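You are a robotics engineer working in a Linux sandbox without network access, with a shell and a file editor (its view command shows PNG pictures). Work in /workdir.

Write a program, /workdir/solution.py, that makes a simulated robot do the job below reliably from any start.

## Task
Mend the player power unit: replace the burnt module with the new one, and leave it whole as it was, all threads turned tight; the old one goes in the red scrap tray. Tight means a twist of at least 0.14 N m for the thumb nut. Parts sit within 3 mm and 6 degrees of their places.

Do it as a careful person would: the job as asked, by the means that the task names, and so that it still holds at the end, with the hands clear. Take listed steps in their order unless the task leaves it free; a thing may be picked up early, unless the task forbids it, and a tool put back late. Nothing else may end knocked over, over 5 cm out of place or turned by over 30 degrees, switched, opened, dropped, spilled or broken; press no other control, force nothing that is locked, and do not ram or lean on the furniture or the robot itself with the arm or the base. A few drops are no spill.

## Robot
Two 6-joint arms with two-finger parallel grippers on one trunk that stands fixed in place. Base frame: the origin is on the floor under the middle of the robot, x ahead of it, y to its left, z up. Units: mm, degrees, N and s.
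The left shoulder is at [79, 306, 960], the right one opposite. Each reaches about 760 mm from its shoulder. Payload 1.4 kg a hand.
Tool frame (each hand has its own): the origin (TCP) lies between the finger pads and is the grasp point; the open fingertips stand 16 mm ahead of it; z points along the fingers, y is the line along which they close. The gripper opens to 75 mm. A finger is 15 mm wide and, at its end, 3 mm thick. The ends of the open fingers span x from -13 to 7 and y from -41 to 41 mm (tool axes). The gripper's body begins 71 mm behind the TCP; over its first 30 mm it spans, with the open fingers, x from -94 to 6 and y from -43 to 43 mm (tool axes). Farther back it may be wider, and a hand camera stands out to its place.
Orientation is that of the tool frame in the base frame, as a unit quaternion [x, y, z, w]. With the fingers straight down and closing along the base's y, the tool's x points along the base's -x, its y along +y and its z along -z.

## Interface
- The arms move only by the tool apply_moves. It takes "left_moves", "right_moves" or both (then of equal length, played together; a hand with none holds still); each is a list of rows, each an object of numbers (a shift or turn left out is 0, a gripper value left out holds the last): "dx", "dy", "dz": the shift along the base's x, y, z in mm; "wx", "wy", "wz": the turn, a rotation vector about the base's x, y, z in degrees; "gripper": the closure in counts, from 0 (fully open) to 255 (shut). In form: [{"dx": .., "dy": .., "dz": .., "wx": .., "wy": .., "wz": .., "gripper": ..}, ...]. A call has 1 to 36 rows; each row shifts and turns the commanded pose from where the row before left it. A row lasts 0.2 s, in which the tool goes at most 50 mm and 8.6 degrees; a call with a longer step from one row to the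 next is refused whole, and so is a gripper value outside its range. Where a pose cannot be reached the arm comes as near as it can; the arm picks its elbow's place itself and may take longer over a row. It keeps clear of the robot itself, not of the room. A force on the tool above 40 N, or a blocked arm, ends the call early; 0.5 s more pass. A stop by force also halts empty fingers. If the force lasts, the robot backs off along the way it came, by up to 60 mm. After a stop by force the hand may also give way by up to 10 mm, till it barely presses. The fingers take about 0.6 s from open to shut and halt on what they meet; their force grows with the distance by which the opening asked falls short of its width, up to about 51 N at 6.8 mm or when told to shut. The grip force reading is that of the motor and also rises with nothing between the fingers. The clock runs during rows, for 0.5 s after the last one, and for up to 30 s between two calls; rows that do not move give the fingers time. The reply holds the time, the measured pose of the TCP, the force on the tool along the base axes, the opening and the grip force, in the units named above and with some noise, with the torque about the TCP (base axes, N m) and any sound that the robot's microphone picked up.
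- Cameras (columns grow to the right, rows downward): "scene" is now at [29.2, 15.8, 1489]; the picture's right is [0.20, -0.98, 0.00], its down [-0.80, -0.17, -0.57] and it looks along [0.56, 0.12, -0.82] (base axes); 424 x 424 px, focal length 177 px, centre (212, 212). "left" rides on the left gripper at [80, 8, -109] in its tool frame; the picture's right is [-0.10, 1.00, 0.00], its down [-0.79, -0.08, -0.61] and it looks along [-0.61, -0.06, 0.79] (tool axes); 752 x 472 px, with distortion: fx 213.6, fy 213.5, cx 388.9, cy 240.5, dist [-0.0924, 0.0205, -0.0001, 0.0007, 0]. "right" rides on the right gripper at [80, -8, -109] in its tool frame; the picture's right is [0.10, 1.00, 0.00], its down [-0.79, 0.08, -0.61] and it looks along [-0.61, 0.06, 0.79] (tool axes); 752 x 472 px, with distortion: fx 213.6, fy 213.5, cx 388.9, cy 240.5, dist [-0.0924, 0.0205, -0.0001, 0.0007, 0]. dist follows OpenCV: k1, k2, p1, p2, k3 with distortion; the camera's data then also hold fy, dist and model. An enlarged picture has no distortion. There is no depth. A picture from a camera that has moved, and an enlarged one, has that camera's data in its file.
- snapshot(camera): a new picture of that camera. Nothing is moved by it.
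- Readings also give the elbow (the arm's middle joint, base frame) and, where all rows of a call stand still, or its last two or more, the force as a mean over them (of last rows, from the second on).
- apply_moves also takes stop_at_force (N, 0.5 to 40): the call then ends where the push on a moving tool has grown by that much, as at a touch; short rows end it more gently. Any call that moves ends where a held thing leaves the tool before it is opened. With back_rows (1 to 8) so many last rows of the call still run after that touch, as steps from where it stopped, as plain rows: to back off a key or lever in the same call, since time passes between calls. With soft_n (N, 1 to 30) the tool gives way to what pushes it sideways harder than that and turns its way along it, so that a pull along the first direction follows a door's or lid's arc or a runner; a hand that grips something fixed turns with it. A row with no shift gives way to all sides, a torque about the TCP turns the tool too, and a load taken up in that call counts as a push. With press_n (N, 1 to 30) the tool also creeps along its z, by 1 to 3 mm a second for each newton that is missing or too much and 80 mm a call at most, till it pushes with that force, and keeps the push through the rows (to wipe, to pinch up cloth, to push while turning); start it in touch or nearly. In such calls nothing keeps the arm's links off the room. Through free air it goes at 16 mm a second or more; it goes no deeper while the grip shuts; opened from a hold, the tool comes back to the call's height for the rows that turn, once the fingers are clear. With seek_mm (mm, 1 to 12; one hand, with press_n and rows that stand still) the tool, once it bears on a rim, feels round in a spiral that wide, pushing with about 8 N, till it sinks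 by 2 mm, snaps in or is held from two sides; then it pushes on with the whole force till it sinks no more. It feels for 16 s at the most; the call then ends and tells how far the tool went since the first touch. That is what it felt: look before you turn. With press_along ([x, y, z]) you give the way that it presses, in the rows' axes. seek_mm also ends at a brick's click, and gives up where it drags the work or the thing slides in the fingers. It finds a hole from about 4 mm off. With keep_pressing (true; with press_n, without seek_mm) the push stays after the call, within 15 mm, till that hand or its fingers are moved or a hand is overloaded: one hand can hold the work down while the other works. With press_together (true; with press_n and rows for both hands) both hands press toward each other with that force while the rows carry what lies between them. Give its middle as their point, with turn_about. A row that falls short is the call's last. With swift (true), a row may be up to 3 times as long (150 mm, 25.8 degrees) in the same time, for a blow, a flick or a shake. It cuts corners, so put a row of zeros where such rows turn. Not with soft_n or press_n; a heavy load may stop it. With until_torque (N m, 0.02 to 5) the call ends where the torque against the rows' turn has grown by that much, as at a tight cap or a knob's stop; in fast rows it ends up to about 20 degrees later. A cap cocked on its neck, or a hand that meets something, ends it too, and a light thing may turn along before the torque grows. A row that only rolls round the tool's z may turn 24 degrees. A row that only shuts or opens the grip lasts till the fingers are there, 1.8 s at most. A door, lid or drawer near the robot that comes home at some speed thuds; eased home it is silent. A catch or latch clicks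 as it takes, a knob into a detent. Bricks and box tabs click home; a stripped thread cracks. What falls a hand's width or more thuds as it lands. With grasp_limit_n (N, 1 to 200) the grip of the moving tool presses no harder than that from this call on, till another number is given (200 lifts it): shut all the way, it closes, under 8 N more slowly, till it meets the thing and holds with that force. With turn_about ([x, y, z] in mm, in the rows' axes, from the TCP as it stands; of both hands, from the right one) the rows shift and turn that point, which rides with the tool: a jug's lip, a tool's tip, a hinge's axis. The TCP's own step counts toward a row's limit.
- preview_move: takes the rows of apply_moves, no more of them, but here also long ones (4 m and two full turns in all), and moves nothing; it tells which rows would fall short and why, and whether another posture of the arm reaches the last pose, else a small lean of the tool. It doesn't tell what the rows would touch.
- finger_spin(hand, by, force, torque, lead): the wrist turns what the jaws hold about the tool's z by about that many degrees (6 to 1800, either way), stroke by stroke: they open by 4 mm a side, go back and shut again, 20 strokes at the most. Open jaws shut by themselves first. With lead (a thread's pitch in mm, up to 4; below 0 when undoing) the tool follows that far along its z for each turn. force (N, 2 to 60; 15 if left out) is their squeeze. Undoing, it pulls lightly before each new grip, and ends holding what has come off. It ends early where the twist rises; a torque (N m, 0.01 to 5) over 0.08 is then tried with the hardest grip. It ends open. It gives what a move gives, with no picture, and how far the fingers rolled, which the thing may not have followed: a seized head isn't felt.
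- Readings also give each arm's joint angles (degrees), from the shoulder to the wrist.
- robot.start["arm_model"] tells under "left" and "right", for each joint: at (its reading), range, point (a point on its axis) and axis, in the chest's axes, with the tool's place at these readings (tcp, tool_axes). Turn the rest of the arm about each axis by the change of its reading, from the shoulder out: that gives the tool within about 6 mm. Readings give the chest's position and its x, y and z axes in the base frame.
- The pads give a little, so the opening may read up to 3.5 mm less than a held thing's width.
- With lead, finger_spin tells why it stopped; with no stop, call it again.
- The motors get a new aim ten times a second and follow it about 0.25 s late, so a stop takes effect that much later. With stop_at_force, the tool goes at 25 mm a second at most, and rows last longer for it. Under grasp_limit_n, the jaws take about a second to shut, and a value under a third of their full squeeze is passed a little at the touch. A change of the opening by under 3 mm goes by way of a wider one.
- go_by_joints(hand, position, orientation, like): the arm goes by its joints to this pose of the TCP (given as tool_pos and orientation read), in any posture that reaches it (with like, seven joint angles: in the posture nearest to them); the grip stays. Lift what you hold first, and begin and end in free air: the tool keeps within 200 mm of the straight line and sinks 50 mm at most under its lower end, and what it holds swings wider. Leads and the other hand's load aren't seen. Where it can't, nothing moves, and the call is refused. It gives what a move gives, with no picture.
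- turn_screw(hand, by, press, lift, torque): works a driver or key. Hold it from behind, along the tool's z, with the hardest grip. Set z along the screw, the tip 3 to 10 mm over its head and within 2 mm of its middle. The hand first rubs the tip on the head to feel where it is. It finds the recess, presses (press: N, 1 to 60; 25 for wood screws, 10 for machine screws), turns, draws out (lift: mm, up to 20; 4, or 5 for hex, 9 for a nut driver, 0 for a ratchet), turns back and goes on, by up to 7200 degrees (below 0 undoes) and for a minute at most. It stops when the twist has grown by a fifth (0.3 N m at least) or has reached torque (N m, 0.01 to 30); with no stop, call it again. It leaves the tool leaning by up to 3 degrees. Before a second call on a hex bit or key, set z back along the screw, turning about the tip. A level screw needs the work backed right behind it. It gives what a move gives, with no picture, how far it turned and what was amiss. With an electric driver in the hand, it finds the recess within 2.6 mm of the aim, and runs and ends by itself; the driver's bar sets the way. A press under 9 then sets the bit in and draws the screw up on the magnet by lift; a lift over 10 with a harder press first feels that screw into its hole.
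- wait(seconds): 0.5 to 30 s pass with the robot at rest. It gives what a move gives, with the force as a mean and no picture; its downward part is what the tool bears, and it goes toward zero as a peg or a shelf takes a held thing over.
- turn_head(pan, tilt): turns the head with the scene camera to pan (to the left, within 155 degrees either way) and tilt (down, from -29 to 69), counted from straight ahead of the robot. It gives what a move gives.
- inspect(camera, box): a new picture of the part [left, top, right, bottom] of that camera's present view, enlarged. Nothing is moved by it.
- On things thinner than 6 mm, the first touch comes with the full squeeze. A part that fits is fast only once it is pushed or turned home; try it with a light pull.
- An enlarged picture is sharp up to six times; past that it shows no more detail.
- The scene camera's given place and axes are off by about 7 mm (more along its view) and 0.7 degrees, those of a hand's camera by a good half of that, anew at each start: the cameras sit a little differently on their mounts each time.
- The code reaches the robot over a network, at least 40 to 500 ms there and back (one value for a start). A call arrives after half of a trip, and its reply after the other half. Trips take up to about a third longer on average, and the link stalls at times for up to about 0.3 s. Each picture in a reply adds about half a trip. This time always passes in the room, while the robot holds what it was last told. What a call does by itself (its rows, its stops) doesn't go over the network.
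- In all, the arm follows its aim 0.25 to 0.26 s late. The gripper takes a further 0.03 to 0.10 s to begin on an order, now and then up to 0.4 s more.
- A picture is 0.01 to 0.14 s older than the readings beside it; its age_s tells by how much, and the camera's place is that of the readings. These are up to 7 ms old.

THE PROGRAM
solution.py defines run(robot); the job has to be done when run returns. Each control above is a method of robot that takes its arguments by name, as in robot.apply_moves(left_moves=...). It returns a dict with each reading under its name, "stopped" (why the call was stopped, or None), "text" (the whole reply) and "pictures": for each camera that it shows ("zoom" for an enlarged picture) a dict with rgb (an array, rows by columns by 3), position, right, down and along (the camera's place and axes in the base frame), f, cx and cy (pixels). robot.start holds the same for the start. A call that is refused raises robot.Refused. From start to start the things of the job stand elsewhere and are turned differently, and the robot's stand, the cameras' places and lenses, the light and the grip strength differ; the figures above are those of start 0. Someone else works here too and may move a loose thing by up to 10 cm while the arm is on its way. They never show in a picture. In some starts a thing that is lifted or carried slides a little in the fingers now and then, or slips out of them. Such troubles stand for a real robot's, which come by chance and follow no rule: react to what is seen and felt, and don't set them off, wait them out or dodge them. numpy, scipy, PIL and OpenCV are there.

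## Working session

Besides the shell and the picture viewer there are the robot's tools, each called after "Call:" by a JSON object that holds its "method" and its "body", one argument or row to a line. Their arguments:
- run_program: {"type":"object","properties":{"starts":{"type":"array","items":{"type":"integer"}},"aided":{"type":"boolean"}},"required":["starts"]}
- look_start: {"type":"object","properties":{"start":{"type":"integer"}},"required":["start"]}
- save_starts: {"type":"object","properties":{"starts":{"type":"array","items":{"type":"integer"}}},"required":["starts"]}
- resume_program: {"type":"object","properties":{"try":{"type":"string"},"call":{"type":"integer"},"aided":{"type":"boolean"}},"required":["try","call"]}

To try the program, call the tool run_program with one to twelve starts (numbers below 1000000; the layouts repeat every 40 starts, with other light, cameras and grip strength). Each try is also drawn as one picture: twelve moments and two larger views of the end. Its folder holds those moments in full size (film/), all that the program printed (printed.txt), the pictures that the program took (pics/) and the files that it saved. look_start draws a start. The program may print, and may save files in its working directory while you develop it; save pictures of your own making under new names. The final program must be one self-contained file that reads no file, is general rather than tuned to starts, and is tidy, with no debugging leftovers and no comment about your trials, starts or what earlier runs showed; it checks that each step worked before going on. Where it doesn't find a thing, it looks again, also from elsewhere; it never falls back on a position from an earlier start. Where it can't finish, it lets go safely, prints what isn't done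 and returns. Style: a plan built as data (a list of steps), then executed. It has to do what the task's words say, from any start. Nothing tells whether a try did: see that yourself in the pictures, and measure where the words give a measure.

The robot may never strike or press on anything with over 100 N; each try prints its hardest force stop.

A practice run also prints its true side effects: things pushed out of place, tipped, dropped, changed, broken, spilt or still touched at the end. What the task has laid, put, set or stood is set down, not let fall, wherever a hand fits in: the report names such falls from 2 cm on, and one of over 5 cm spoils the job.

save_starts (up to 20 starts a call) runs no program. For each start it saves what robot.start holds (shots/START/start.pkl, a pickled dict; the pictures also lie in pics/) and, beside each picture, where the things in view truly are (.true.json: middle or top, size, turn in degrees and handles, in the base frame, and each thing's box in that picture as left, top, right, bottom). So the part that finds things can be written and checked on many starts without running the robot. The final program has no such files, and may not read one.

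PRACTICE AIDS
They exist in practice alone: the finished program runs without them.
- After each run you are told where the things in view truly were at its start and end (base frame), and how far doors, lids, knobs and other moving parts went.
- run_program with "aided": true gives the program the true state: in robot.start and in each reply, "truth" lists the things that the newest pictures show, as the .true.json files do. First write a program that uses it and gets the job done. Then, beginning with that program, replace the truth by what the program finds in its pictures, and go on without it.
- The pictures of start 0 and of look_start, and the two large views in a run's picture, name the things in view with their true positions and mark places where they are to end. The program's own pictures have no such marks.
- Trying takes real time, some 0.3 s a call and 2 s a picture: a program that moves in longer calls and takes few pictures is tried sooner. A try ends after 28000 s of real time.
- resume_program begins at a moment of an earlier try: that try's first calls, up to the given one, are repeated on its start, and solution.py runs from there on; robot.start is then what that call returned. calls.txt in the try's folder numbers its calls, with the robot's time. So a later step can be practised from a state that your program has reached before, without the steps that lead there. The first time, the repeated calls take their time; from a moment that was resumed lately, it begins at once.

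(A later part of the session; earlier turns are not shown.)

```bash
cd /workdir; cat src/10_geometry.py src/20_vision.py src/30_things.py
```

```text
from collections import namedtuple
from functools import lru_cache
from itertools import cycle, product

import cv2
import numpy as np
from scipy import ndimage
from scipy.spatial import ConvexHull, distance
from scipy.spatial.transform import Rotation


class Setback(Exception):
    """A step did not work; the message says what was seen or felt."""


# ---------------------------------------------------------------- geometry

def rot(x=0.0, y=0.0, z=0.0):
    """Rotation matrix of a rotation vector in degrees."""
    return cv2.Rodrigues(np.radians([x, y, z]))[0]


def rotvec(R):
    return np.degrees(Rotation.from_matrix(R[:3, :3]).as_rotvec())


def pose(p=(0, 0, 0), R=None):
    T = np.eye(4)
    T[:3, 3] = p
    if R is not None:
        T[:3, :3] = R
    return T


def flat(x, y, z, yaw=0.0):
    return pose((x, y, z), rot(z=yaw))


def inv(T):
    return pose(-T[:3, :3].T @ T[:3, 3], T[:3, :3].T)


def apply(T, points):
    return np.asarray(points, float) @ T[:3, :3].T + T[:3, 3]


def twist(T):
    """Shift and rotation vector of a small motion."""
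    return np.r_[T[:3, 3], rotvec(T)]


def untwist(v):
    return pose(v[:3], rot(*v[3:]))


def shifted(T, dx=0.0, dy=0.0, dz=0.0):
    return pose((dx, dy, dz)) @ T


def turned(T, R, pivot):
    return pose(pivot, R) @ pose(-np.asarray(pivot)) @ T


def apart(A, B):
    """Distance and angle between two poses."""
    return norm(A[:3, 3] - B[:3, 3]), norm(rotvec(inv(A) @ B))


def blend(A, B, share):
    turn = rot(*(share * rotvec(B[:3, :3] @ A[:3, :3].T)))
    return pose(A[:3, 3] + share * (B[:3, 3] - A[:3, 3]), turn @ A[:3, :3])


def yaw_of(T):
    return np.degrees(np.arctan2(T[1, 0], T[0, 0]))


def tilt_of(T):
    return np.degrees(np.arccos(np.clip(T[2, 2], -1, 1)))


def wrap(angle):
    return (angle + 180) % 360 - 180


def norm(v):
    return float(np.linalg.norm(v))


def downward(x, y, z, yaw=0.0, lean=0.0):
    """Tool pose with the fingers down, the camera behind and the tips leaning ahead by lean."""
    return pose((x, y, z), rot(z=yaw) @ rot(y=180 - lean))


JOINT_STIFFNESS = np.array([80.0, 80.0, 80.0, 10.0, 10.0, 10.0])       # N m per radian


class Linkage:
    """Closed-form kinematics of one arm.

    Joints: heading, shoulder, elbow, wrist pitch, wrist yaw, roll.
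    """

    def __init__(self, model, chest):
        points = np.array(model["point"]) + chest
        at, limits = np.array(model["at"]), np.array(model["range"])
        used = [0, 1, 3, 4, 5, 6]
        side = np.sign(model["axis"][0][2])
        sign, zero = np.array([side, 1, 1, 1, side, side]), np.array([0, 0, 0, 0, 90, 0])
        self.low, self.high = np.sort((limits[used].T - zero) * sign, axis=0)
        q = (at[used] - zero) * sign
        self.base = np.r_[points[0, :2], points[1, 2]]
        shoulder, elbow, wrist, knuckle = (points[[1, 3, 4, 5]] - self.base) @ rot(z=q[0])
        self.offset = shoulder[0]
        self.upper, self.fore = norm(elbow - shoulder), norm(wrist - elbow)
        self.bend = np.degrees(np.arctan2(*(wrist - elbow)[::2])) - q[1] - q[2]
        self.wrist = (knuckle - wrist) @ rot(y=q[1:4].sum())[:, 2]
        self.hand = np.zeros(3)
        self.hand = apply(inv(self.forward(q)), np.array(model["tcp"]) + chest)

    def joints_at(self, q):
        """Places of the elbow, the wrist and the knuckle (the wrist's yaw joint)."""
        a = np.radians([q[1], q[1] + q[2] + self.bend, q[1] + q[2] + q[3]])
        lengths = np.array([self.upper, self.fore, self.wrist])
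        r, z = self.offset + np.cumsum(lengths * np.sin(a)), np.cumsum(lengths * np.cos(a))
        heading = np.radians(q[0])
        return self.base + np.c_[r * np.cos(heading), r * np.sin(heading), z]

    def forward(self, q):
        R = rot(z=q[0]) @ rot(y=q[1] + q[2] + q[3]) @ rot(x=q[4]) @ rot(z=q[5])
        return pose(self.joints_at(q)[2] + R @ self.hand, R)

    def inverse(self, T):
        """Joints for a tool pose; beyond reach the elbow comes out below its limit."""
        knuckle = T[:3, 3] - T[:3, :3] @ self.hand - self.base
        heading = np.degrees(np.arctan2(knuckle[1], knuckle[0]))
        M = rot(z=-heading) @ T[:3, :3]
        pitch = np.arctan2(M[0, 2], M[2, 2]) % (2 * np.pi)
        yaw, roll = np.degrees([-np.arcsin(np.clip(M[1, 2], -1, 1)), np.arctan2(M[1, 0], M[1, 1])])
        r = np.hypot(*knuckle[:2]) - self.offset - self.wrist * np.sin(pitch)
        z = knuckle[2] - self.wrist * np.cos(pitch)
        cosine = (r * r + z * z - self.upper ** 2 - self.fore ** 2) / (2 * self.upper * self.fore)
        fold = np.arccos(np.clip(cosine, -1, 1)) - max(cosine - 1, 0) * 3
        shoulder = np.degrees(np.arctan2(r, z) - np.arctan2(self.fore * np.sin(fold),
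                                                             self.upper + self.fore * np.cos(fold)))
        elbow = np.degrees(fold) - self.bend
        return np.array([heading, shoulder, elbow, np.degrees(pitch) - shoulder - elbow, yaw, roll])

    def give(self, q, force):
        """Degrees by which the soft joints must be aimed ahead for the tool to push with this force."""
        place = self.forward(q)[:3, 3]
        levers = np.array([self.forward(q + 0.01 * e)[:3, 3] - place for e in np.eye(6)]) / np.radians(10)
        return np.degrees(levers @ force / JOINT_STIFFNESS)

    def margin(self, q):
        """Degrees that are left to the nearest joint limit or to the stretched elbow."""
        return min((q - self.low).min(), (self.high - q).min(), (q[2] + self.bend - 22) / 2)


# ---------------------------------------------------------------- edge models and their fit to a picture

UP = np.array([0.0, 0.0, 1.0])
LIGHT = np.ones(3) / 3                  # colour steps across an edge, from outside to inside
ORANGE = np.array([0.7, 0.0, -0.7])
GREEN = np.array([-0.35, 0.7, -0.35])
RED = np.array([0.7, -0.35, -0.35])
BLUE = np.array([-0.5, 0.0, 0.7])
CREAM = np.array([0.0, 0.3, 0.7])
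ANY = np.zeros(3)


def rectangle(x0, x1, y0, y1):
    return np.array([(x0, y0), (x1, y0), (x1, y1), (x0, y1)], float)


def octagon(x, y, cut):
    half = np.array([(x - cut, -y), (x, cut - y), (x, y - cut), (x - cut, y)], float)
    return np.r_[half, -half]


def stadium(x, radius):
    a = np.radians(np.linspace(-90, 90, 7))
    half = np.c_[x + radius * np.cos(a), radius * np.sin(a)]
    return np.r_[half, -half]


def circle(x, y, radius, corners=20):
    a = np.arange(corners) * 2 * np.pi / corners
    return np.c_[x + radius * np.cos(a), y + radius * np.sin(a)]


class Solid:
    """A convex body, as the planes that bound it."""

    def __init__(self, corners):
        self.planes = np.unique(ConvexHull(corners).equations.round(4), axis=0)

    @classmethod
    def prism(cls, outline, z0, z1):
        return cls([(x, y, z) for x, y in outline for z in (z0, z1)])

    def crossing(self, eye, points, grow):
        """Where the rays from eye (0) through the points (1) enter the body; inf for a miss."""
        height = self.planes[:, :3] @ eye + self.planes[:, 3] - grow
        slope = (points - eye) @ self.planes[:, :3].T + 1e-9
        at = -height / slope
        enter = np.where(slope < 0, at, -np.inf).max(1)
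        leave = np.where(slope > 0, at, np.inf).min(1)
        return np.where((enter < leave) & (leave > 0), enter, np.inf)


class Shape:
    """Points along the edges of a thing, and the solids that can hide them."""

    def __init__(self, step=2.0, grain=4.0, period=0.0):
        self.step, self.solids = step, []
        self.period = period                    # after which its pattern repeats along x
        self.grain = grain                      # a fit finds its way from about this far off
        self.edges = np.zeros((0, 6, 3))        # point, tangent, inward, two face normals, colour step

    def edge(self, a, b, inward, colour, faces=(UP, UP), step=None):
        """With two like faces it is a painted line, else it counts where it is the outline."""
        a, b = np.array(a, float), np.array(b, float)
        count = max(1, int(norm(b - a) / (step or self.step)))
        rows = [(a + (b - a) * (i + 0.5) / count, (b - a) / norm(b - a), inward, *faces, colour)
                for i in range(count)]
        self.edges = np.concatenate([self.edges, np.array(rows, float)])
        return self

    def patch(self, outline, z, colour, step=None):
        """A level area; outlines run counter-clockwise."""
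        for a, b in zip(outline, np.roll(outline, -1, 0)):
            self.edge((*a, z), (*b, z), np.cross(UP, (*(b - a), 0)), colour, step=step)
        return self

    def prism(self, outline, z0, z1, colour=None, bevel=0.0):
        """An upright body; without a colour it only hides what lies behind it."""
        sides = (np.roll(outline, -1, 0) - outline)[:, ::-1] * (1, -1)
        sides /= np.linalg.norm(sides, axis=1)[:, None]
        before = np.roll(sides, 1, 0)
        mitre = (sides + before) / (1 + (sides * before).sum(1))[:, None]
        levels = [(z0, bevel), (z0 + bevel, 0), (z1 - bevel, 0), (z1, bevel)] if bevel else [(z0, 0), (z1, 0)]
        rings = [np.c_[outline - inset * mitre, np.full(len(outline), z)] for z, inset in levels]
        self.solids.append(Solid(np.concatenate(rings)))
        if colour is None:
            return self
        for i, (side, other) in enumerate(zip(np.c_[sides, 0 * sides[:, 0]], np.c_[before, 0 * sides[:, 0]])):
            faces = [-UP, side - UP, side, side + UP, UP] if bevel else [-UP, side, UP]
            for ring, below, above in zip(rings, faces, faces[1:]):
                self.edge(ring[i], ring[(i + 1) % len(ring)], -below - above, colour, (below, above))
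            self.edge((*outline[i], z0 + bevel), (*outline[i], z1 - bevel), -side - other, colour, (side, other))
        return self

    def visible(self, T, blockers=()):
        """The edge points that show; T and the blockers' poses are in the camera's frame."""
        eye = inv(T)[:3, 3]
        facing = np.einsum("nij,nj->ni", self.edges[:, 3:5], eye - self.edges[:, 0]) > 0
        painted = (self.edges[:, 3] == self.edges[:, 4]).all(1)
        shown = np.where(painted, facing[:, 0], facing[:, 0] != facing[:, 1])
        edges, painted = self.edges[shown], painted[shown]
        shown = np.ones(len(edges), bool)
        for solid in self.solids:
            shown &= solid.crossing(eye, edges[:, 0], -0.2) > np.where(painted, 0.997, 1e6)
        for solid, place in blockers:
            to_solid = inv(place)
            shown &= solid.crossing(to_solid[:3, 3], apply(to_solid @ T, edges[:, 0]), 0.8) > 1
        return edges[shown]


class View:
    """An enlarged (and so undistorted) picture with the camera's place as it was given."""

    def __init__(self, picture, camera):
        self.camera, self.rgb, self.focal = camera, picture["rgb"], picture["f"]
        self.centre = np.array([picture["cx"], picture["cy"]]) - 0.5
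        u, _, vt = np.linalg.svd(np.array([picture["right"], picture["down"], picture["along"]]).T)
        self.given = pose(picture["position"], u @ vt)
        self.smooth = cv2.GaussianBlur(self.rgb.astype(np.float32), (0, 0), 0.8) + 20

    def project(self, points):
        return points[..., :2] / np.maximum(points[..., 2:], 1) * self.focal + self.centre

    def inside(self, pixels, border=0):
        size = np.array(self.rgb.shape[1::-1])
        return ((pixels >= border) & (pixels <= size - 1 - border)).all(-1)

    def sample(self, pixels):
        pixels = pixels.astype(np.float32)
        return cv2.remap(self.smooth, pixels[..., 0], pixels[..., 1], cv2.INTER_LINEAR,
                         borderMode=cv2.BORDER_REPLICATE)

    def edge_candidates(self, pixels, normals, colours, reach):
        """Offsets and strengths of the colour steps that lie across each edge point."""
        offsets = np.arange(-reach - 2, reach + 3.0)
        lines = pixels[:, None] + normals[:, None] * offsets[:, None]
        aside = 1.5 * normals[:, None, ::-1] * (1, -1)
        profile = self.sample(lines - aside) + self.sample(lines) + self.sample(lines + aside)
        level = (profile[:, 2:] + profile[:, :-2]) / 4 + profile.mean(1, keepdims=True) / 2
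        change = (profile[:, 2:] - profile[:, :-2]) / level
        response = np.where(colours.any(1)[:, None], (change * colours[:, None]).sum(-1),
                            np.sqrt((change ** 2).mean(-1)))
        a, b, c = response[:, :-2], response[:, 1:-1], response[:, 2:]
        peak = (b > a) & (b >= c) & (b > 0.04)
        fine = np.where(peak, 0.5 * (a - c) / np.minimum(a - 2 * b + c, -1e-6), 0)
        return offsets[2:-2] + fine, np.where(peak, b / (np.abs(b) + 0.15), 0)


Fit = namedtuple("Fit", "pose score count information")


def fit_shape(view, shape, expected, spread, blockers=(), start=None, reaches=(3, 1.5, 0.8, 0.5), thin=1):
    """Pose of a shape in the camera's frame that lays its edges on the picture's.

    spread is the covariance of the expected pose in the shape's own frame. The score is the
    share of the visible edge points that found an edge.
    """
    T = expected if start is None else start
    stiffness = np.linalg.inv(spread)
    for reach in reaches:
        edges = shape.visible(T, blockers)[::thin]
        edges = edges[view.inside(view.project(apply(T, edges[:, 0])), 4)]
        if len(edges) < 6:
            return Fit(T, 0.0, 0, np.zeros((6, 6)))
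        points = edges[:, 0]
        seen = apply(T, points)
        pixels, scale = view.project(seen), view.focal / np.median(seen[:, 2])
        normals = (view.project(apply(T, points + 0.1 * edges[:, 1])) - pixels)[:, ::-1] * (1, -1)
        inward = view.project(apply(T, points + 0.1 * edges[:, 2])) - pixels
        normals *= (np.sign((normals * inward).sum(1)) / (np.linalg.norm(normals, axis=1) + 1e-9))[:, None]
        offsets, strength = view.edge_candidates(pixels, normals, edges[:, 5], int(max(reach * scale, 2)) + 1)
        trust = min(1.0, 30 / len(points)) / max(0.2 * scale, 0.5, 0.3 * reach * scale) ** 2
        for share in (0.7, 0.7, 0.5, 0.4, 0.4):
            seen = apply(T, points)
            misses = offsets - ((view.project(seen) - pixels) * normals).sum(1)[:, None]
            weights = strength / (1 + (misses / max(share * reach * scale, 0.6)) ** 2) ** 2
            best = np.arange(len(points)), weights.argmax(1)
            miss, weight = misses[best], weights[best] * trust
            slope = np.c_[normals, -(normals * seen[:, :2]).sum(1) / seen[:, 2]] * view.focal / seen[:, 2:]
            slope = slope @ T[:3, :3]
            jacobian = np.c_[slope, np.radians(np.cross(points, slope))]
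            information = (jacobian.T * weight) @ jacobian
            pull = (jacobian.T * weight) @ miss + stiffness @ twist(inv(T) @ expected)
            T = T @ untwist(np.linalg.solve(information + stiffness, pull))
    tolerance = max(0.7 * reaches[-1], 0.0035 * np.ptp(points, axis=0).max())
    found = (weight > 0) & (np.abs(miss) < max(1.0, tolerance * scale))
    return Fit(T, found.mean(), len(points), information)


def doubts(shape, T, spread):
    """Independent errors of one sigma as twists, and by how many mm each moves the edges across the view."""
    points = shape.edges[::5, 0]
    seen = apply(T, points)
    moves = np.concatenate([np.broadcast_to(np.eye(3), (len(points), 3, 3)),
                            np.radians(np.cross(np.eye(3), points[:, None]))], 1) @ T[:3, :3].T
    rays = seen / np.linalg.norm(seen, axis=1, keepdims=True)
    root = np.linalg.cholesky(spread)
    across = root.T @ np.cross(moves, rays[:, None])
    squares, modes = np.linalg.eigh(np.einsum("nik,njk->ij", across, across) / len(points))
    return (root @ modes).T[::-1], np.sqrt(np.abs(squares))[::-1]


def search_shape(view, shape, expected, spread, blockers=(), most=120):
    """The best fit within the spread: a rough pass over a grid of starts, then hops from the best to a better."""
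    errors, sizes = doubts(shape, expected, spread)
    thin = max(1, len(shape.visible(expected)) // 70)

    def best_from(starts, reach):
        if len(starts) > 4:
            rough = [fit_shape(view, shape, expected, spread, blockers, T, (reach, 2), thin) for T in starts]
            starts = [fit.pose for fit in sorted(rough, key=merit)[-4:]]
        return max((fit_shape(view, shape, expected, spread, blockers, T) for T in starts), key=merit)

    step = max(shape.grain, np.sqrt(np.pi * 9 * sizes[0] * sizes[1] / most))
    grid = np.mgrid[-15:16, -15:16].reshape(2, -1).T * step / sizes[:2]
    best = best_from([expected @ untwist(cell @ errors[:2]) for cell in grid if norm(cell) <= 3], step)
    hops = [(shape.period * count, 0, 0, 0, 0, 0) for count in (1, 2) if shape.period]
    hops += [error / size * length for error, size in zip(errors, sizes)
             for length in shape.grain * np.array([0.7, 1.5]) if length < 3 * size]
    while hops and best.score < 0.95:
        hopped = best_from([best.pose @ untwist(np.multiply(hop, side)) for hop in hops for side in (1, -1)], shape.grain)
        if merit(hopped) < merit(best) + 0.01:
            break
        best = hopped
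    return best


def merit(fit):
    return fit.score * fit.count / (fit.count + 10)


# ---------------------------------------------------------------- the things of the job
# Each thing's frame lies under its middle, x along its length; the cover's is that of the unit.

BENCH_HEIGHT = 750.0
NUTS = ("left nut", "right nut")
STUDS = (-78.0, 78.0)
SOCKET = (-20.0, -6.0)
TRANSFORMER = (29.0, 8.0, 28.4)
TRAY_FLOOR = 4.0
PINCH = flat(0, 0, -11)                 # from the middle of the fingertips' pads to the TCP


def fingers_shape(opening):
    """The outline of both fingertips as the hand's camera sees it, in the tool's frame."""
    shape, facing = Shape(1.5), np.array([0.6, 0, -0.8])
    outline = np.array([(-24.1, 0, -8), (-4.9, 0, 15.4), (6.3, 0, 16), (7, 2.5, 16), (6.6, 7.8, -10.8), (7.3, 11.8, -22)])
    for side in (1, -1):
        corners = (outline + (0, opening / 2, 0)) * (1, side, 1)
        for a, b, step in zip(corners, corners[1:], (1.5, 1.5, 0.5, 1.5, 1.5)):
            shape.edge(a, b, (0, side, -1), ANY, (facing, facing), step)
    return shape


def finger_solids(opening):
    tip = [(-5, 0, 16), (7, 0, 16), (-5, 3, 16), (7, 3, 16)]
    knee = [(-27, 0, -11), (7, 0, -11), (-27, 8, -11), (7, 8, -11)]
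    root = [(-85, 0, -71), (7, 0, -71), (-85, 30, -71), (7, 30, -71)]
    return [Solid((np.array(corners) + (0, opening / 2, 0)) * (1, side, 1))
            for side in (1, -1) for corners in (tip + knee, knee + root)]


@lru_cache
def hand_points(opening):
    """Points on the gripper and its camera, each with the room that it needs."""
    points = []
    for z in (16, 9, 2, -5, -12, -21, -30, -40, -50):
        front, thickness, room = (np.interp(-z, (-16, 11, 50), v) for v in ((-5, -27, -65), (3, 8, 22), (1, 2, 6)))
        points += [(x, side * (opening / 2 + y), z, room) for x in np.linspace(front, 7, 2 + int(-front / 11))
                   for y in (0, thickness) for side in (1, -1)]
    points += [(x, y, z, 5) for x in (-94, -69, -44, -19, 6) for y in (-43, 0, 43) for z in (-71, -101)]
    points += [(x, y, z, 5) for x, z in ((97, -96), (110, -114), (63, -122), (30, -135)) for y in (-29, 0, 29)]
    return np.array(points + [(-44, 0, -125, 45)], float)


def cover_shape():
    shape = Shape(period=8).patch(rectangle(-88, 88, -49, 49), 36, LIGHT)
    for side in (1, -1):
        for x in range(-60, 61, 8):
            shape.patch(rectangle(x - 1.5, x + 1.5, 30 * side - 11, 30 * side + 11), 36, -LIGHT, step=7)
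        shape.patch(side * np.array([(-56, -9.2), (-34, -9.2), (-45, 9.5)]), 36, -LIGHT, step=1.5)
    return shape.prism(rectangle(-22, 22, -6, 6), 36, 54).prism(rectangle(-88, 88, -49, 49), 0, 35.9)


def nut_shape():
    return Shape(1.2).prism(circle(0, 0, 10.8), 4, 14, ORANGE, 0.4).patch(circle(0, 0, 3.1, 12), 14, ANY, 1.5)


def clamp_shape():
    shape = Shape(1.5).prism(stadium(26.4, 5.55), 8.5, 12, CREAM).prism(octagon(13.3, 5.55, 0.8), 11, 17.8, CREAM, 0.6)
    for side in (1, -1):
        shape.prism(circle(26.3 * side, 0, 5.65, 12), 0, 8.5, CREAM)
    return shape


def sink_shape():
    shape = Shape(1.5, grain=2, period=4.41).prism(rectangle(-18.5, 18.5, -12.6, 12.6), 0, 5.8, ANY)
    for x in np.arange(-4, 5) * 4.41:
        fin = rectangle(x - 0.98, x + 0.98, -12.55, 12.55)
        shape.prism(fin, 5.8, 12.65).patch(fin, 12.7, LIGHT, step=3)
    return shape


def module_shape(colour):
    shape = Shape(1.5).prism(octagon(16, 10, 0.8), 4, 14, colour, 0.6).patch(rectangle(-14.7, -9.7, -9.5, 9.5), 14, LIGHT)
    for x in np.arange(-5.5, 6) * 2.54:
        for side in (1, -1):
            face = np.array([0, side, 0.0])
            for edge in (1, -1):
                shape.edge((x + 0.4 * edge, 7.6 * side, 0), (x + 0.4 * edge, 7.6 * side, 3), (-edge, 0, 0), LIGHT, (face, face), 3)
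    return shape


def tray_shape():
    shape = Shape(3).patch(octagon(50, 45, 5), 19.5, RED).prism(rectangle(-44, 44, -39, 39), 0, TRAY_FLOOR)
    for side in (1, -1):
        shape.prism(side * rectangle(43, 50, -45, 45), 0, 19.4).prism(side * rectangle(-50, 50, 38, 45), 0, 19.4)
    return shape


def pad_shape():
    return Shape(2).prism(rectangle(-28, 28, -22, 22), 0, 9, RED + LIGHT)


def leaflet_solid():
    """The leaflet on its stand and the space behind it, from the near left corner of its foot."""
    return Solid([(x, y, z) for y in (-425, 5) for x, z in ((-8, 0), (320, 0), (185, 270), (320, 270))])


def case_shape():
    board = 10.1
    shape = Shape().patch(rectangle(-67.8, 67.8, -36.7, 36.7), board, ORANGE)
    shape.patch(rectangle(-37.4, -30, -27.4, -19.1), board, -ORANGE, step=1.5)
    shape.patch(rectangle(22.3, 40, -4.1, 19.8), 28.4, GREEN)
    for *sides, top in ((19.4, 43.5, -8.2, 24.4, 28.35), (44.3, 63.2, -33.3, -28.3, 16.7), (-66.3, -55.4, -33.2, -21.2, 20)):
        shape.prism(rectangle(*sides), board, top)
    for x, y, top, radius in ((10.1, 29.3, 20.9, 4.15), (54.3, 24.2, 25.1, 5.1), (56.4, 10.1, 26, 5.6),
                              (54.3, -4, 22.2, 4.8), (24.15, -24.1, 21, 3.4)):
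        shape.prism(circle(x, y, radius, 12), board, top - 0.6).patch(circle(x, y, 0.74 * radius, 10), top, LIGHT)
    for outline, top in ((rectangle(-66, -59, 3, 18), 21.6), (circle(-63, -8, 4.5, 8), 17.6), (rectangle(-58, 2, 23, 35), 21.6)):
        shape.prism(outline, board, top)
    for side in (1, -1):
        shape.prism(circle(78 * side, 0, 5, 6), 5, 50.5, ORANGE).prism(circle(78 * side, 0, 2.5, 8), 50.5, 61)
        shape.prism(circle(SOCKET[0] + 26 * side, SOCKET[1], 4.7, 8), board, 38)
        shape.prism(rectangle(-88, 88, 45.4 * side - 0.9, 45.4 * side + 0.9), 3, 11.1)
        shape.edge((-88, 46.3 * side, 11.1), (88, 46.3 * side, 11.1), (0, -side, -1), ANY, ((0, side, 0), UP), 4)
        shape.edge((88 * side, -44, 3), (88 * side, 44, 3), (-side, 0, 0), ANY, step=4)
    return shape.prism(rectangle(-88, 88, -44, 44), 0, 2.9).prism(rectangle(-67, 67, -36, 36), 2.9, board - 0.3)


Mark = namedtuple("Mark", "colour strength point area")  # a spot by which a thing is told from the bench
Grip = namedtuple("Grip", "depth yaw lean width")        # the pinch's depth under the top, and the hand's turn
Seat = namedtuple("Seat", "place rest entry lift snaps")  # heights at which it lies loose, meets its mate and is free


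class Thing:
    """A loose thing: how it looks, how it is held, where it belongs and where it is believed to be."""

    def __init__(self, name, shape, size, mark, turns, grip=None, seat=None, weight=0.0):
        self.name, self.shape, self.size = name, shape, np.array(size, float)
        self.mark, self.grip, self.seat, self.weight = mark, grip, seat, weight
        self.turns = turns                  # yaws that make no difference to it
        self.corners = np.array(list(product((-0.5, 0.5), (-0.5, 0.5), (0, 1)))) * size
        self.middle = self.corners.mean(0)
        self.solids = shape.solids if max(size) > 80 else [Solid(self.corners)]
        steps = [np.linspace(-0.5, 0.5, int(length // 20) + 2) for length in size[:2]]
        self.outline = np.array(list(product(*steps, (0, 1)))) * size
        self.on, self.place = ("unit", seat.place) if seat else (None, None)
        self.seen_by = None                 # the camera that gave its place
        self.last_known = None              # where it was when it was lost
        self.width = None                   # across the fingers that hold it

    def grip_pose(self, turn=0, lean=None):
        """The tool's pose in the thing's frame for the usual grip."""
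        depth, yaw, usual_lean, _ = self.grip
        return downward(0, 0, self.size[2] - depth, yaw + turn, usual_lean if lean is None else lean) @ PINCH


def make_things():
    half, round_about = (0, 180), range(0, 360, 30)
    module = (32, 20, 14)
    module_grip, module_seat = Grip(1.2, 0, 15, 20), Seat(flat(*SOCKET, 14.1), 1.5, 4, 30, True)
    things = [Thing(name, nut_shape(), (21.6, 21.6, 14), Mark(ORANGE, 0.45, (0, 0, 8), (150, 1200)), round_about,
                    Grip(5, 0, 0, 21.5), Seat(flat(x, 0, 52), 5, 9, 17, False)) for name, x in zip(NUTS, STUDS)]
    things += [
        Thing("case", case_shape(), (176, 93, 61), Mark(ORANGE, 0.4, (0, 0, 10), (1800, 14000)), (0,),
              seat=Seat(np.eye(4), 0, 0, 0, False)),
        Thing("cover", cover_shape(), (176, 98, 54), Mark(ORANGE, 0.22, (45, 0, 36), (40, 400)), half,
              Grip(8, 90, 15, 44), Seat(flat(0, 0, 16), 0, 10.5, 52, False), weight=2.2),
        Thing("clamp", clamp_shape(), (64, 11.2, 18), Mark(CREAM, 0.45, (0, 0, 12), (350, 2600)), half,
              Grip(1.5, 0, 15, 11.1), Seat(flat(*SOCKET, 30), 2.5, 8, 20, True)),
        Thing("heat sink", sink_shape(), (37, 25.2, 13), Mark(LIGHT, 0.3, (0, 0, 10), (300, 2400)), half,
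              Grip(3, 0, 15, 25), Seat(flat(*SOCKET, 25), 0, 3, 22, False)),
        Thing("burnt module", module_shape(ANY), module, Mark(LIGHT, 0.45, (-12, 0, 14), (30, 300)), (0,),
              module_grip, module_seat),
        Thing("new module", module_shape(BLUE), module, Mark(-ORANGE, 0.35, (1, 0, 9), (150, 2000)), (0,),
              module_grip, module_seat),
        Thing("tray", tray_shape(), (100, 90, 20), Mark(RED, 0.4, (0, 0, 12), (5000, 14000)), half),
        Thing("pad", pad_shape(), (56, 44, 9), Mark(LIGHT, 0.5, (0, 0, 7), (1800, 4500)), half)]
    things = {thing.name: thing for thing in things}
    things["new module"].on = None
    return things
```

```bash
cd /workdir; cat src/35_search.py src/40_world.py src/50_arm.py
```

```text
# ---------------------------------------------------------------- finding things on the bench

class BenchMap:
    """A picture laid out on the bench's plane; rows run along x and columns along y."""

    CORNER, PIXEL, SIZE = np.array([200.0, -560.0]), 1.5, (400, 880)

    def __init__(self, view, camera, height):
        self.eye, self.height = camera[:3, 3], height
        seen = apply(inv(camera), self.point(np.moveaxis(np.indices(self.SIZE), 0, -1)))
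        pixels = view.project(seen)
        self.shown = view.inside(pixels, 1) & (seen[..., 2] > 1)
        self.picture = view.sample(pixels)
        coarse = np.where(self.shown[..., None], self.picture, np.median(self.picture[self.shown], 0))[::4, ::4]
        ground = cv2.medianBlur(np.ascontiguousarray(coarse.clip(0, 255).astype(np.uint8)), 41)
        self.contrast = np.log(self.picture / cv2.resize(ground, self.SIZE[::-1])) * self.shown[..., None]

    def point(self, cells):
        xy = self.CORNER + self.PIXEL * np.asarray(cells)
        return np.concatenate([xy, np.full(xy.shape[:-1] + (1,), self.height)], -1)

    def raised(self, point, height):
        """Where the line of sight to a point of the map is that high over the bench."""
        return point + (self.eye - point) * height / (self.eye[2] - self.height)

    def blobs(self, colour, strength, area):
        """The cells of each patch that stands out from the bench in this colour."""
        mask = cv2.morphologyEx(np.uint8(self.contrast @ colour > strength), cv2.MORPH_CLOSE, np.ones((3, 3)))
        count, labels, stats, _ = cv2.connectedComponentsWithStats(mask)
        return [np.argwhere(labels == i) for i in range(1, count)
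                if area[0] < stats[i, cv2.CC_STAT_AREA] * self.PIXEL ** 2 < area[1]]

    def spots(self, mark):
        return [self.point(cells.mean(0)) for cells in self.blobs(mark.colour, mark.strength, mark.area)]

    def front_edge(self, behind, y0, y1):
        """x of the longest straight step in brightness that runs along the bench ahead of the robot."""
        columns = slice(*((np.array([y0, y1]) - self.CORNER[1]) / self.PIXEL).astype(int))
        level = np.log(cv2.GaussianBlur(self.picture.mean(2), (0, 0), 1.5))[:, columns]
        steps = np.abs(level[4:] - level[:-4]) * (self.shown[4:] & self.shown[:-4])[:, columns]
        profile = np.percentile(ndimage.maximum_filter1d(steps, 5, axis=0), 30, axis=1)
        x = self.CORNER[0] + self.PIXEL * (np.arange(len(profile)) + 2)
        profile[x > behind] = 0
        return x[profile >= 0.6 * profile.max()].max()

    def paper_corner(self, edge, right_of):
        """The near left corner of a big pale thing that stands behind the edge, if there is one."""
        points, level = self.point(np.moveaxis(np.indices(self.SIZE), 0, -1)), self.picture.min(2)
        strip = self.shown & (points[..., 0] > edge) & (points[..., 0] < edge + 200)
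        pale = strip & (points[..., 1] < right_of) & (level > 1.5 * np.percentile(level[strip], 25))
        pale &= level > 0.75 * self.picture.max(2)
        labels, _ = ndimage.label(ndimage.binary_opening(pale, np.ones((9, 9))))
        areas = np.bincount(labels.ravel(), minlength=2)[1:] * self.PIXEL ** 2
        if areas.max() < 6000:
            return None
        x, y, _ = points[labels == areas.argmax() + 1].T
        return np.percentile(x, 0.5), np.percentile(y, 99.5)


def resting_turns(thing):
    """The ways in which it can lie: upright first."""
    faces = [np.eye(3)] if thing.size.max() > 80 else [np.eye(3), rot(x=90), rot(x=-90), rot(x=180)]
    step = np.degrees(5 / norm(thing.size[:2] / 2 + np.abs(thing.mark.point[:2]) * (thing.size.max() > 80)))
    span = 360 if len(thing.turns) == 1 or any(thing.mark.point[:2]) and thing.size.max() > 80 else 180
    yaws = np.linspace(0, span, int(span / step), endpoint=False)
    return [rot(z=yaw) @ face for face in faces for yaw in yaws]


def lowest(thing, T):
    return apply(T, thing.corners)[:, 2].min()


def levelled(thing, T):
    """The pose in which it lies flat on a face, or None if it leans."""
    axis = np.abs(T[2, :3]).argmax()
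    turn = np.degrees(np.cross(T[:3, axis] * np.sign(T[2, axis]), UP))
    return turned(T, rot(*turn), apply(T, thing.middle)) if norm(turn) < 12 else None


def recognise(view, camera, bench_map, thing, spot, rise=0.0, blockers=()):
    """The best fit of a thing whose mark shows at this spot of the map."""
    back, thin, guesses = inv(camera), max(1, len(thing.shape.edges) // 250), []
    for R in resting_turns(thing):
        mark = R @ thing.mark.point
        guesses.append(pose(bench_map.raised(spot, rise + mark[2] - lowest(thing, pose(R=R))) - mark, R))

    def fit(guess, sigmas, **options):
        turn = np.kron(np.eye(2), guess[:3, :3].T)
        return fit_shape(view, thing.shape, back @ guess, turn @ np.diag(np.square(sigmas)) @ turn.T, **options)

    tilt = 14 if thing.size.max() < 80 else 2
    sigmas = (8, 8, 10, tilt, tilt, 12)
    rough = [(fit(guess, (6, 6, 3, 3, 3, 8), reaches=(4, 2), thin=thin), guess) for guess in guesses]
    fine = [fit(guess, sigmas, blockers=blockers, start=first.pose)
            for first, guess in sorted(rough, key=lambda pair: merit(pair[0]))[-6:]]
    best = max(fine, key=merit).pose
    return max((fit(camera @ best @ flat(0, 0, 0, yaw), sigmas, blockers=blockers) for yaw in (0, 180)), key=merit)


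# ---------------------------------------------------------------- what is known about the robot and the bench

class World:
    """A Kalman filter over the robot's errors, the bench's height and the unit's place."""

    JOINTS = {"left": slice(0, 6), "right": slice(6, 12)}
    MOUNT = {"left": slice(12, 18), "right": slice(18, 24), "scene": slice(24, 30)}
    UNIT, BENCH = slice(30, 33), 33

    def __init__(self, start):
        self.state = np.zeros(34)
        self.state[self.BENCH] = BENCH_HEIGHT
        self.spread = np.diag(np.r_[[2.0] * 12, ([3.5] * 3 + [0.4] * 3) * 2, 5, 5, 8, [0.6] * 3, 30, 30, 10, 8] ** 2)
        self.links, self.mounts, self.last_joints = {}, {}, {}
        for hand in self.JOINTS:
            self.links[hand] = Linkage(start["arm_model"][hand], np.array(start["chest position"]))
            self.mounts[hand] = inv(read_pose(start, hand)) @ View(start["pictures"][hand], hand).given

    def bench(self, state=None):
        return flat(0, 0, (self.state if state is None else state)[self.BENCH])

    def unit(self, state=None):
        state = self.state if state is None else state
        x, y, yaw = state[self.UNIT]
        return flat(x, y, state[self.BENCH], yaw)

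    def tool(self, hand, joints, state=None):
        return self.links[hand].forward(joints + (self.state if state is None else state)[self.JOINTS[hand]])

    def joints_in(self, view):
        return self.links[view.camera].inverse(view.given @ inv(self.mounts[view.camera]))

    def camera(self, view, state=None):
        state = self.state if state is None else state
        place = view.given
        if view.camera != "scene":
            place = self.tool(view.camera, self.joints_in(view), state) @ self.mounts[view.camera]
        return place @ untwist(state[self.MOUNT[view.camera]])

    def loosen(self, part, sigmas):
        index = np.arange(len(self.state))[part]
        self.spread[index, index] += np.square(sigmas)

    def note_posture(self, view):
        """The joints' errors change a little with the posture."""
        if view.camera != "scene":
            joints = self.joints_in(view)
            change = np.abs(joints - self.last_joints.get(view.camera, joints))
            self.loosen(self.JOINTS[view.camera], 0.05 + 0.002 * change[3:].max() + 0.008 * change[:3].max())
            self.last_joints[view.camera] = joints

    def sensitivity(self, function, state):
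        """Twist of a pose, in its own frame, per unit of each state."""
        back = inv(function(state))
        return np.stack([twist(back @ function(state + 0.01 * e)) / 0.01 for e in np.eye(len(state))], 1)

    def expect(self, view, parent, local, slack):
        """A thing's pose in the camera's frame and its covariance; slack is along the parent's axes."""
        def seen(state):
            return inv(self.camera(view, state)) @ parent(state) @ local
        turn = np.kron(np.eye(2), local[:3, :3].T)
        own = turn @ np.diag(np.square(slack) + 1e-4) @ turn.T
        slope = self.sensitivity(seen, self.state)
        return seen, own, slope @ self.spread @ slope.T + own

    def search(self, view, shape, parent, local, slack, blockers=()):
        """blockers: solids with their poses in the room."""
        seen, _, spread = self.expect(view, parent, local, slack)
        back = inv(self.camera(view))
        return search_shape(view, shape, seen(self.state), spread, [(solid, back @ T) for solid, T in blockers])

    def learn(self, view, fit, parent, local, slack):
        """Take a fit in; gives the thing's pose in its parent's frame."""
        seen, own, _ = self.expect(view, parent, local, slack)
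        noise = own + np.linalg.inv(fit.information + 1e-6 * np.eye(6)) + np.diag([0.1] * 3 + [0.05] * 3) ** 2
        state = self.state
        for _ in range(3):
            slope = self.sensitivity(seen, state)
            gain = self.spread @ slope.T @ np.linalg.inv(slope @ self.spread @ slope.T + noise)
            state = self.state + gain @ (twist(inv(seen(state)) @ fit.pose) + slope @ (state - self.state))
        self.state = state
        self.spread = self.spread - gain @ slope @ self.spread
        self.spread = (self.spread + self.spread.T) / 2
        return inv(parent(state)) @ self.camera(view) @ fit.pose


def read_pose(readings, hand):
    return pose(readings[hand + "_tool_pos"], Rotation.from_quat(readings[hand + "_orientation"]).as_matrix())


# ---------------------------------------------------------------- one arm

def counts(opening):
    return int(np.clip(round(255 * (1 - opening / 75)), 0, 255))


def row_between(A, B):
    values = np.r_[B[:3, 3] - A[:3, 3], rotvec(B[:3, :3] @ A[:3, :3].T)]
    return dict(zip(("dx", "dy", "dz", "wx", "wy", "wz"), map(float, values)))


class Link:
    """The calls to the robot, with its latest readings and what it has heard."""

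    def __init__(self, robot):
        self.robot, self.readings, self.heard = robot, robot.start, ""

    def call(self, name, **arguments):
        try:
            reply = getattr(self.robot, name)(**arguments)
        except self.robot.Refused as refusal:
            raise Setback(f"{name} was refused: {refusal}") from refusal
        if "left_tool_pos" in reply:
            self.readings = reply
        self.heard += "".join(line for line in reply["text"].splitlines() if line.startswith("heard"))
        return reply

    def zoom(self, camera, pixels):
        """An enlarged picture that takes in these pixels of the camera's plain view."""
        size = np.array(self.robot.start["pictures"][camera]["rgb"].shape[1::-1])
        low, high = np.clip(pixels.min(0), 0, size), np.clip(pixels.max(0), 0, size)
        extent = size * np.clip(((high - low) / size).max(), 1 / 6, 1)
        corner = np.clip((low + high - extent) / 2, 0, size - extent)
        reply = self.call("inspect", camera=camera, box=[int(round(v)) for v in (*corner, *(corner + extent))])
        return View(reply["pictures"]["zoom"], camera)


JOINT_SLACK = np.array([0.12, 0.28, 0.24, 0.22, 0.16, 0.15])    # degrees by which friction holds a joint back
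SLACK_RATE = np.array([2, 6, 2, 2, 2, 3])                       # how fast that is taken up as the joint turns


class Arm:
    """Moves are given as true poses; the filter turns them into poses as the motors read them."""

    def __init__(self, link, world, name):
        self.link, self.world, self.name, self.linkage = link, world, name, world.links[name]
        self.slack, self.lead = np.zeros((2, 6))        # how far the aim is ahead: for friction, and to push

    def reading(self, key):
        return np.array(self.link.readings[f"{self.name}_{key}"], float)

    def joints(self):
        return self.linkage.inverse(read_pose(self.link.readings, self.name))

    def tool(self):
        return self.world.tool(self.name, self.joints())

    def opening(self):
        return float(self.reading("opening"))

    def joints_for(self, T):
        return self.linkage.inverse(T) - self.world.state[World.JOINTS[self.name]]

    def margin(self, T):
        return self.linkage.margin(self.joints_for(T))

    def heading(self, point):
        """The direction in which the arm points to reach this point."""
        x, y = np.asarray(point)[:2] - self.linkage.base[:2]
        return np.degrees(np.arctan2(y, x))

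    def body(self, T, opening):
        """Balls (x, y, z, radius) that stand for the hand and the forearm at a tool pose."""
        hand = hand_points(round(opening))
        elbow, wrist, knuckle = self.linkage.joints_at(self.linkage.inverse(T))
        links = np.r_[np.linspace(elbow, wrist, 8), [knuckle]]
        return np.r_[np.c_[apply(T, hand[:, :3]), hand[:, 3]], np.c_[links, np.full(len(links), 38)]]

    def follow(self, path, down=None, opening=None, **options):
        """A row for each item of the path: a pose to pass, or an opening that the fingers go to.

        With down the tool is in touch, and the aim ends so far ahead that it pushes down with that force.
        """
        q = self.joints()
        aim, rows, lead = self.linkage.forward(q + self.slack + self.lead), [], self.lead
        start, slack = q, self.slack / 2
        for count, item in enumerate(path, 1):
            if np.isscalar(item):
                rows.append({"gripper": counts(item)})
                continue
            before, q = q, self.joints_for(item)
            self.slack = slack = np.clip(slack + SLACK_RATE * (q - before), -JOINT_SLACK, JOINT_SLACK)
            self.lead = lead + (self.linkage.give(q, -UP * (down or 0)) - lead) * count / len(path)
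            last, aim = aim, self.linkage.forward(q + self.slack + self.lead)
            rows.append(row_between(last, aim))
        if opening is not None:
            rows[0]["gripper"] = counts(opening)
        for first in range(0, len(rows), 36):
            self.call("apply_moves", **{self.name + "_moves": rows[first:first + 36]}, **options)
        if down is not None:
            self.lead = self.lead + q - self.joints()
        elif np.abs(q - start).max() < 3:
            self.slack = np.clip(self.slack + 0.7 * (q - self.joints()), -1.3 * JOINT_SLACK, 1.3 * JOINT_SLACK)

    def call(self, name, **arguments):
        """A call that moves this arm; an early stop is a setback."""
        reply = self.link.call(name, **arguments)
        if reply["stopped"]:
            self.slack, self.lead = np.zeros((2, 6))
            raise Setback(f"the {self.name} arm {reply['stopped']}")
        return reply

    def grip(self, opening):
        self.follow([opening])
        return self.opening()

    def line(self, T, step=12.0, rows=1, **options):
        start = self.tool()
        length, angle = apart(start, T)
        count = max(rows, int(length / step) + 1, int(angle / 5) + 1)
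        self.follow([blend(start, T, (i + 1) / count) for i in range(count)], **options)

    def shift(self, dx=0.0, dy=0.0, dz=0.0, **options):
        self.line(shifted(self.tool(), dx, dy, dz), **options)

    def push(self, down, **options):
        """Push straight down with this force; below zero, pull up."""
        self.line(self.tool(), rows=3, down=down, **options)

    def settle(self, T, tolerance=1.2):
        """Go there, with small moves after it till the readings agree."""
        self.line(T, rows=2)
        for _ in range(3 if tolerance > 1 else 6):
            miss = T[:3, 3] - self.tool()[:3, 3]
            if norm(miss[:2]) < tolerance and abs(miss[2]) < 1.5 * tolerance:
                break
            self.line(blend(self.tool(), T, 0.85))

    def sink(self, depth):
        """Aim lower by depth; gives how far the tool is then kept above its aim."""
        goal = shifted(self.world.tool(self.name, self.joints() + self.lead), dz=-depth)
        self.line(goal, step=4, down=0)
        return self.tool()[2, 3] - goal[2, 3]

    def sweep(self, A, B, step=50.0, turn=18.0):
        """Poses on a way that keeps within reach: the knuckle goes round the base, the wrist by its joints."""
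        ends = []
        for T in (A, B):
            q = self.linkage.inverse(T)
            knuckle = self.linkage.joints_at(q)[2] - self.linkage.base
            ends.append(np.r_[q[0], np.hypot(*knuckle[:2]), knuckle[2], q[1:4].sum(), q[4:]])
        change = np.abs(ends[1] - ends[0])
        length = norm([np.radians(change[0]) * max(ends[0][1], ends[1][1]), change[1], change[2]])
        count = int(np.ceil(max(length / step, (change[0] + change[3:].sum()) / turn, 1)))
        poses = []
        for share in np.r_[(np.arange(count) + 0.5) / count, 1]:
            heading, radius, z, pitch, yaw, roll = ends[0] + share * (ends[1] - ends[0])
            R = rot(z=heading) @ rot(y=pitch) @ rot(x=yaw) @ rot(z=roll)
            poses.append(pose(self.linkage.base + rot(z=heading) @ (radius, 0, z) + R @ self.linkage.hand, R))
        return poses

    def raised(self, T, level, inward=0.0):
        """The pose at another height, drawn toward the base by inward and as much more as the reach needs."""
        outward = rot(z=self.heading(T[:3, 3]))[:, 0]
        poses = [shifted(T, *(-outward[:2] * back), level - T[2, 3]) for back in np.arange(inward, inward + 200, 8)]
        return next((P for P in poses if self.margin(P) > 1.5), poses[0])

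    def look(self, points):
        """An enlarged picture that takes in these points of the room."""
        lens = self.link.robot.start["pictures"][self.name]
        seen = apply(inv(self.tool() @ self.world.mounts[self.name]), points)
        rays = seen[:, :2] / np.maximum(seen[:, 2:], 20)
        square = np.minimum((rays ** 2).sum(1, keepdims=True), 4)
        rays *= 1 + lens["dist"][0] * square + lens["dist"][1] * square ** 2
        view = self.link.zoom(self.name, rays * lens["f"] + (lens["cx"], lens["cy"]))
        self.world.note_posture(view)
        return view
```

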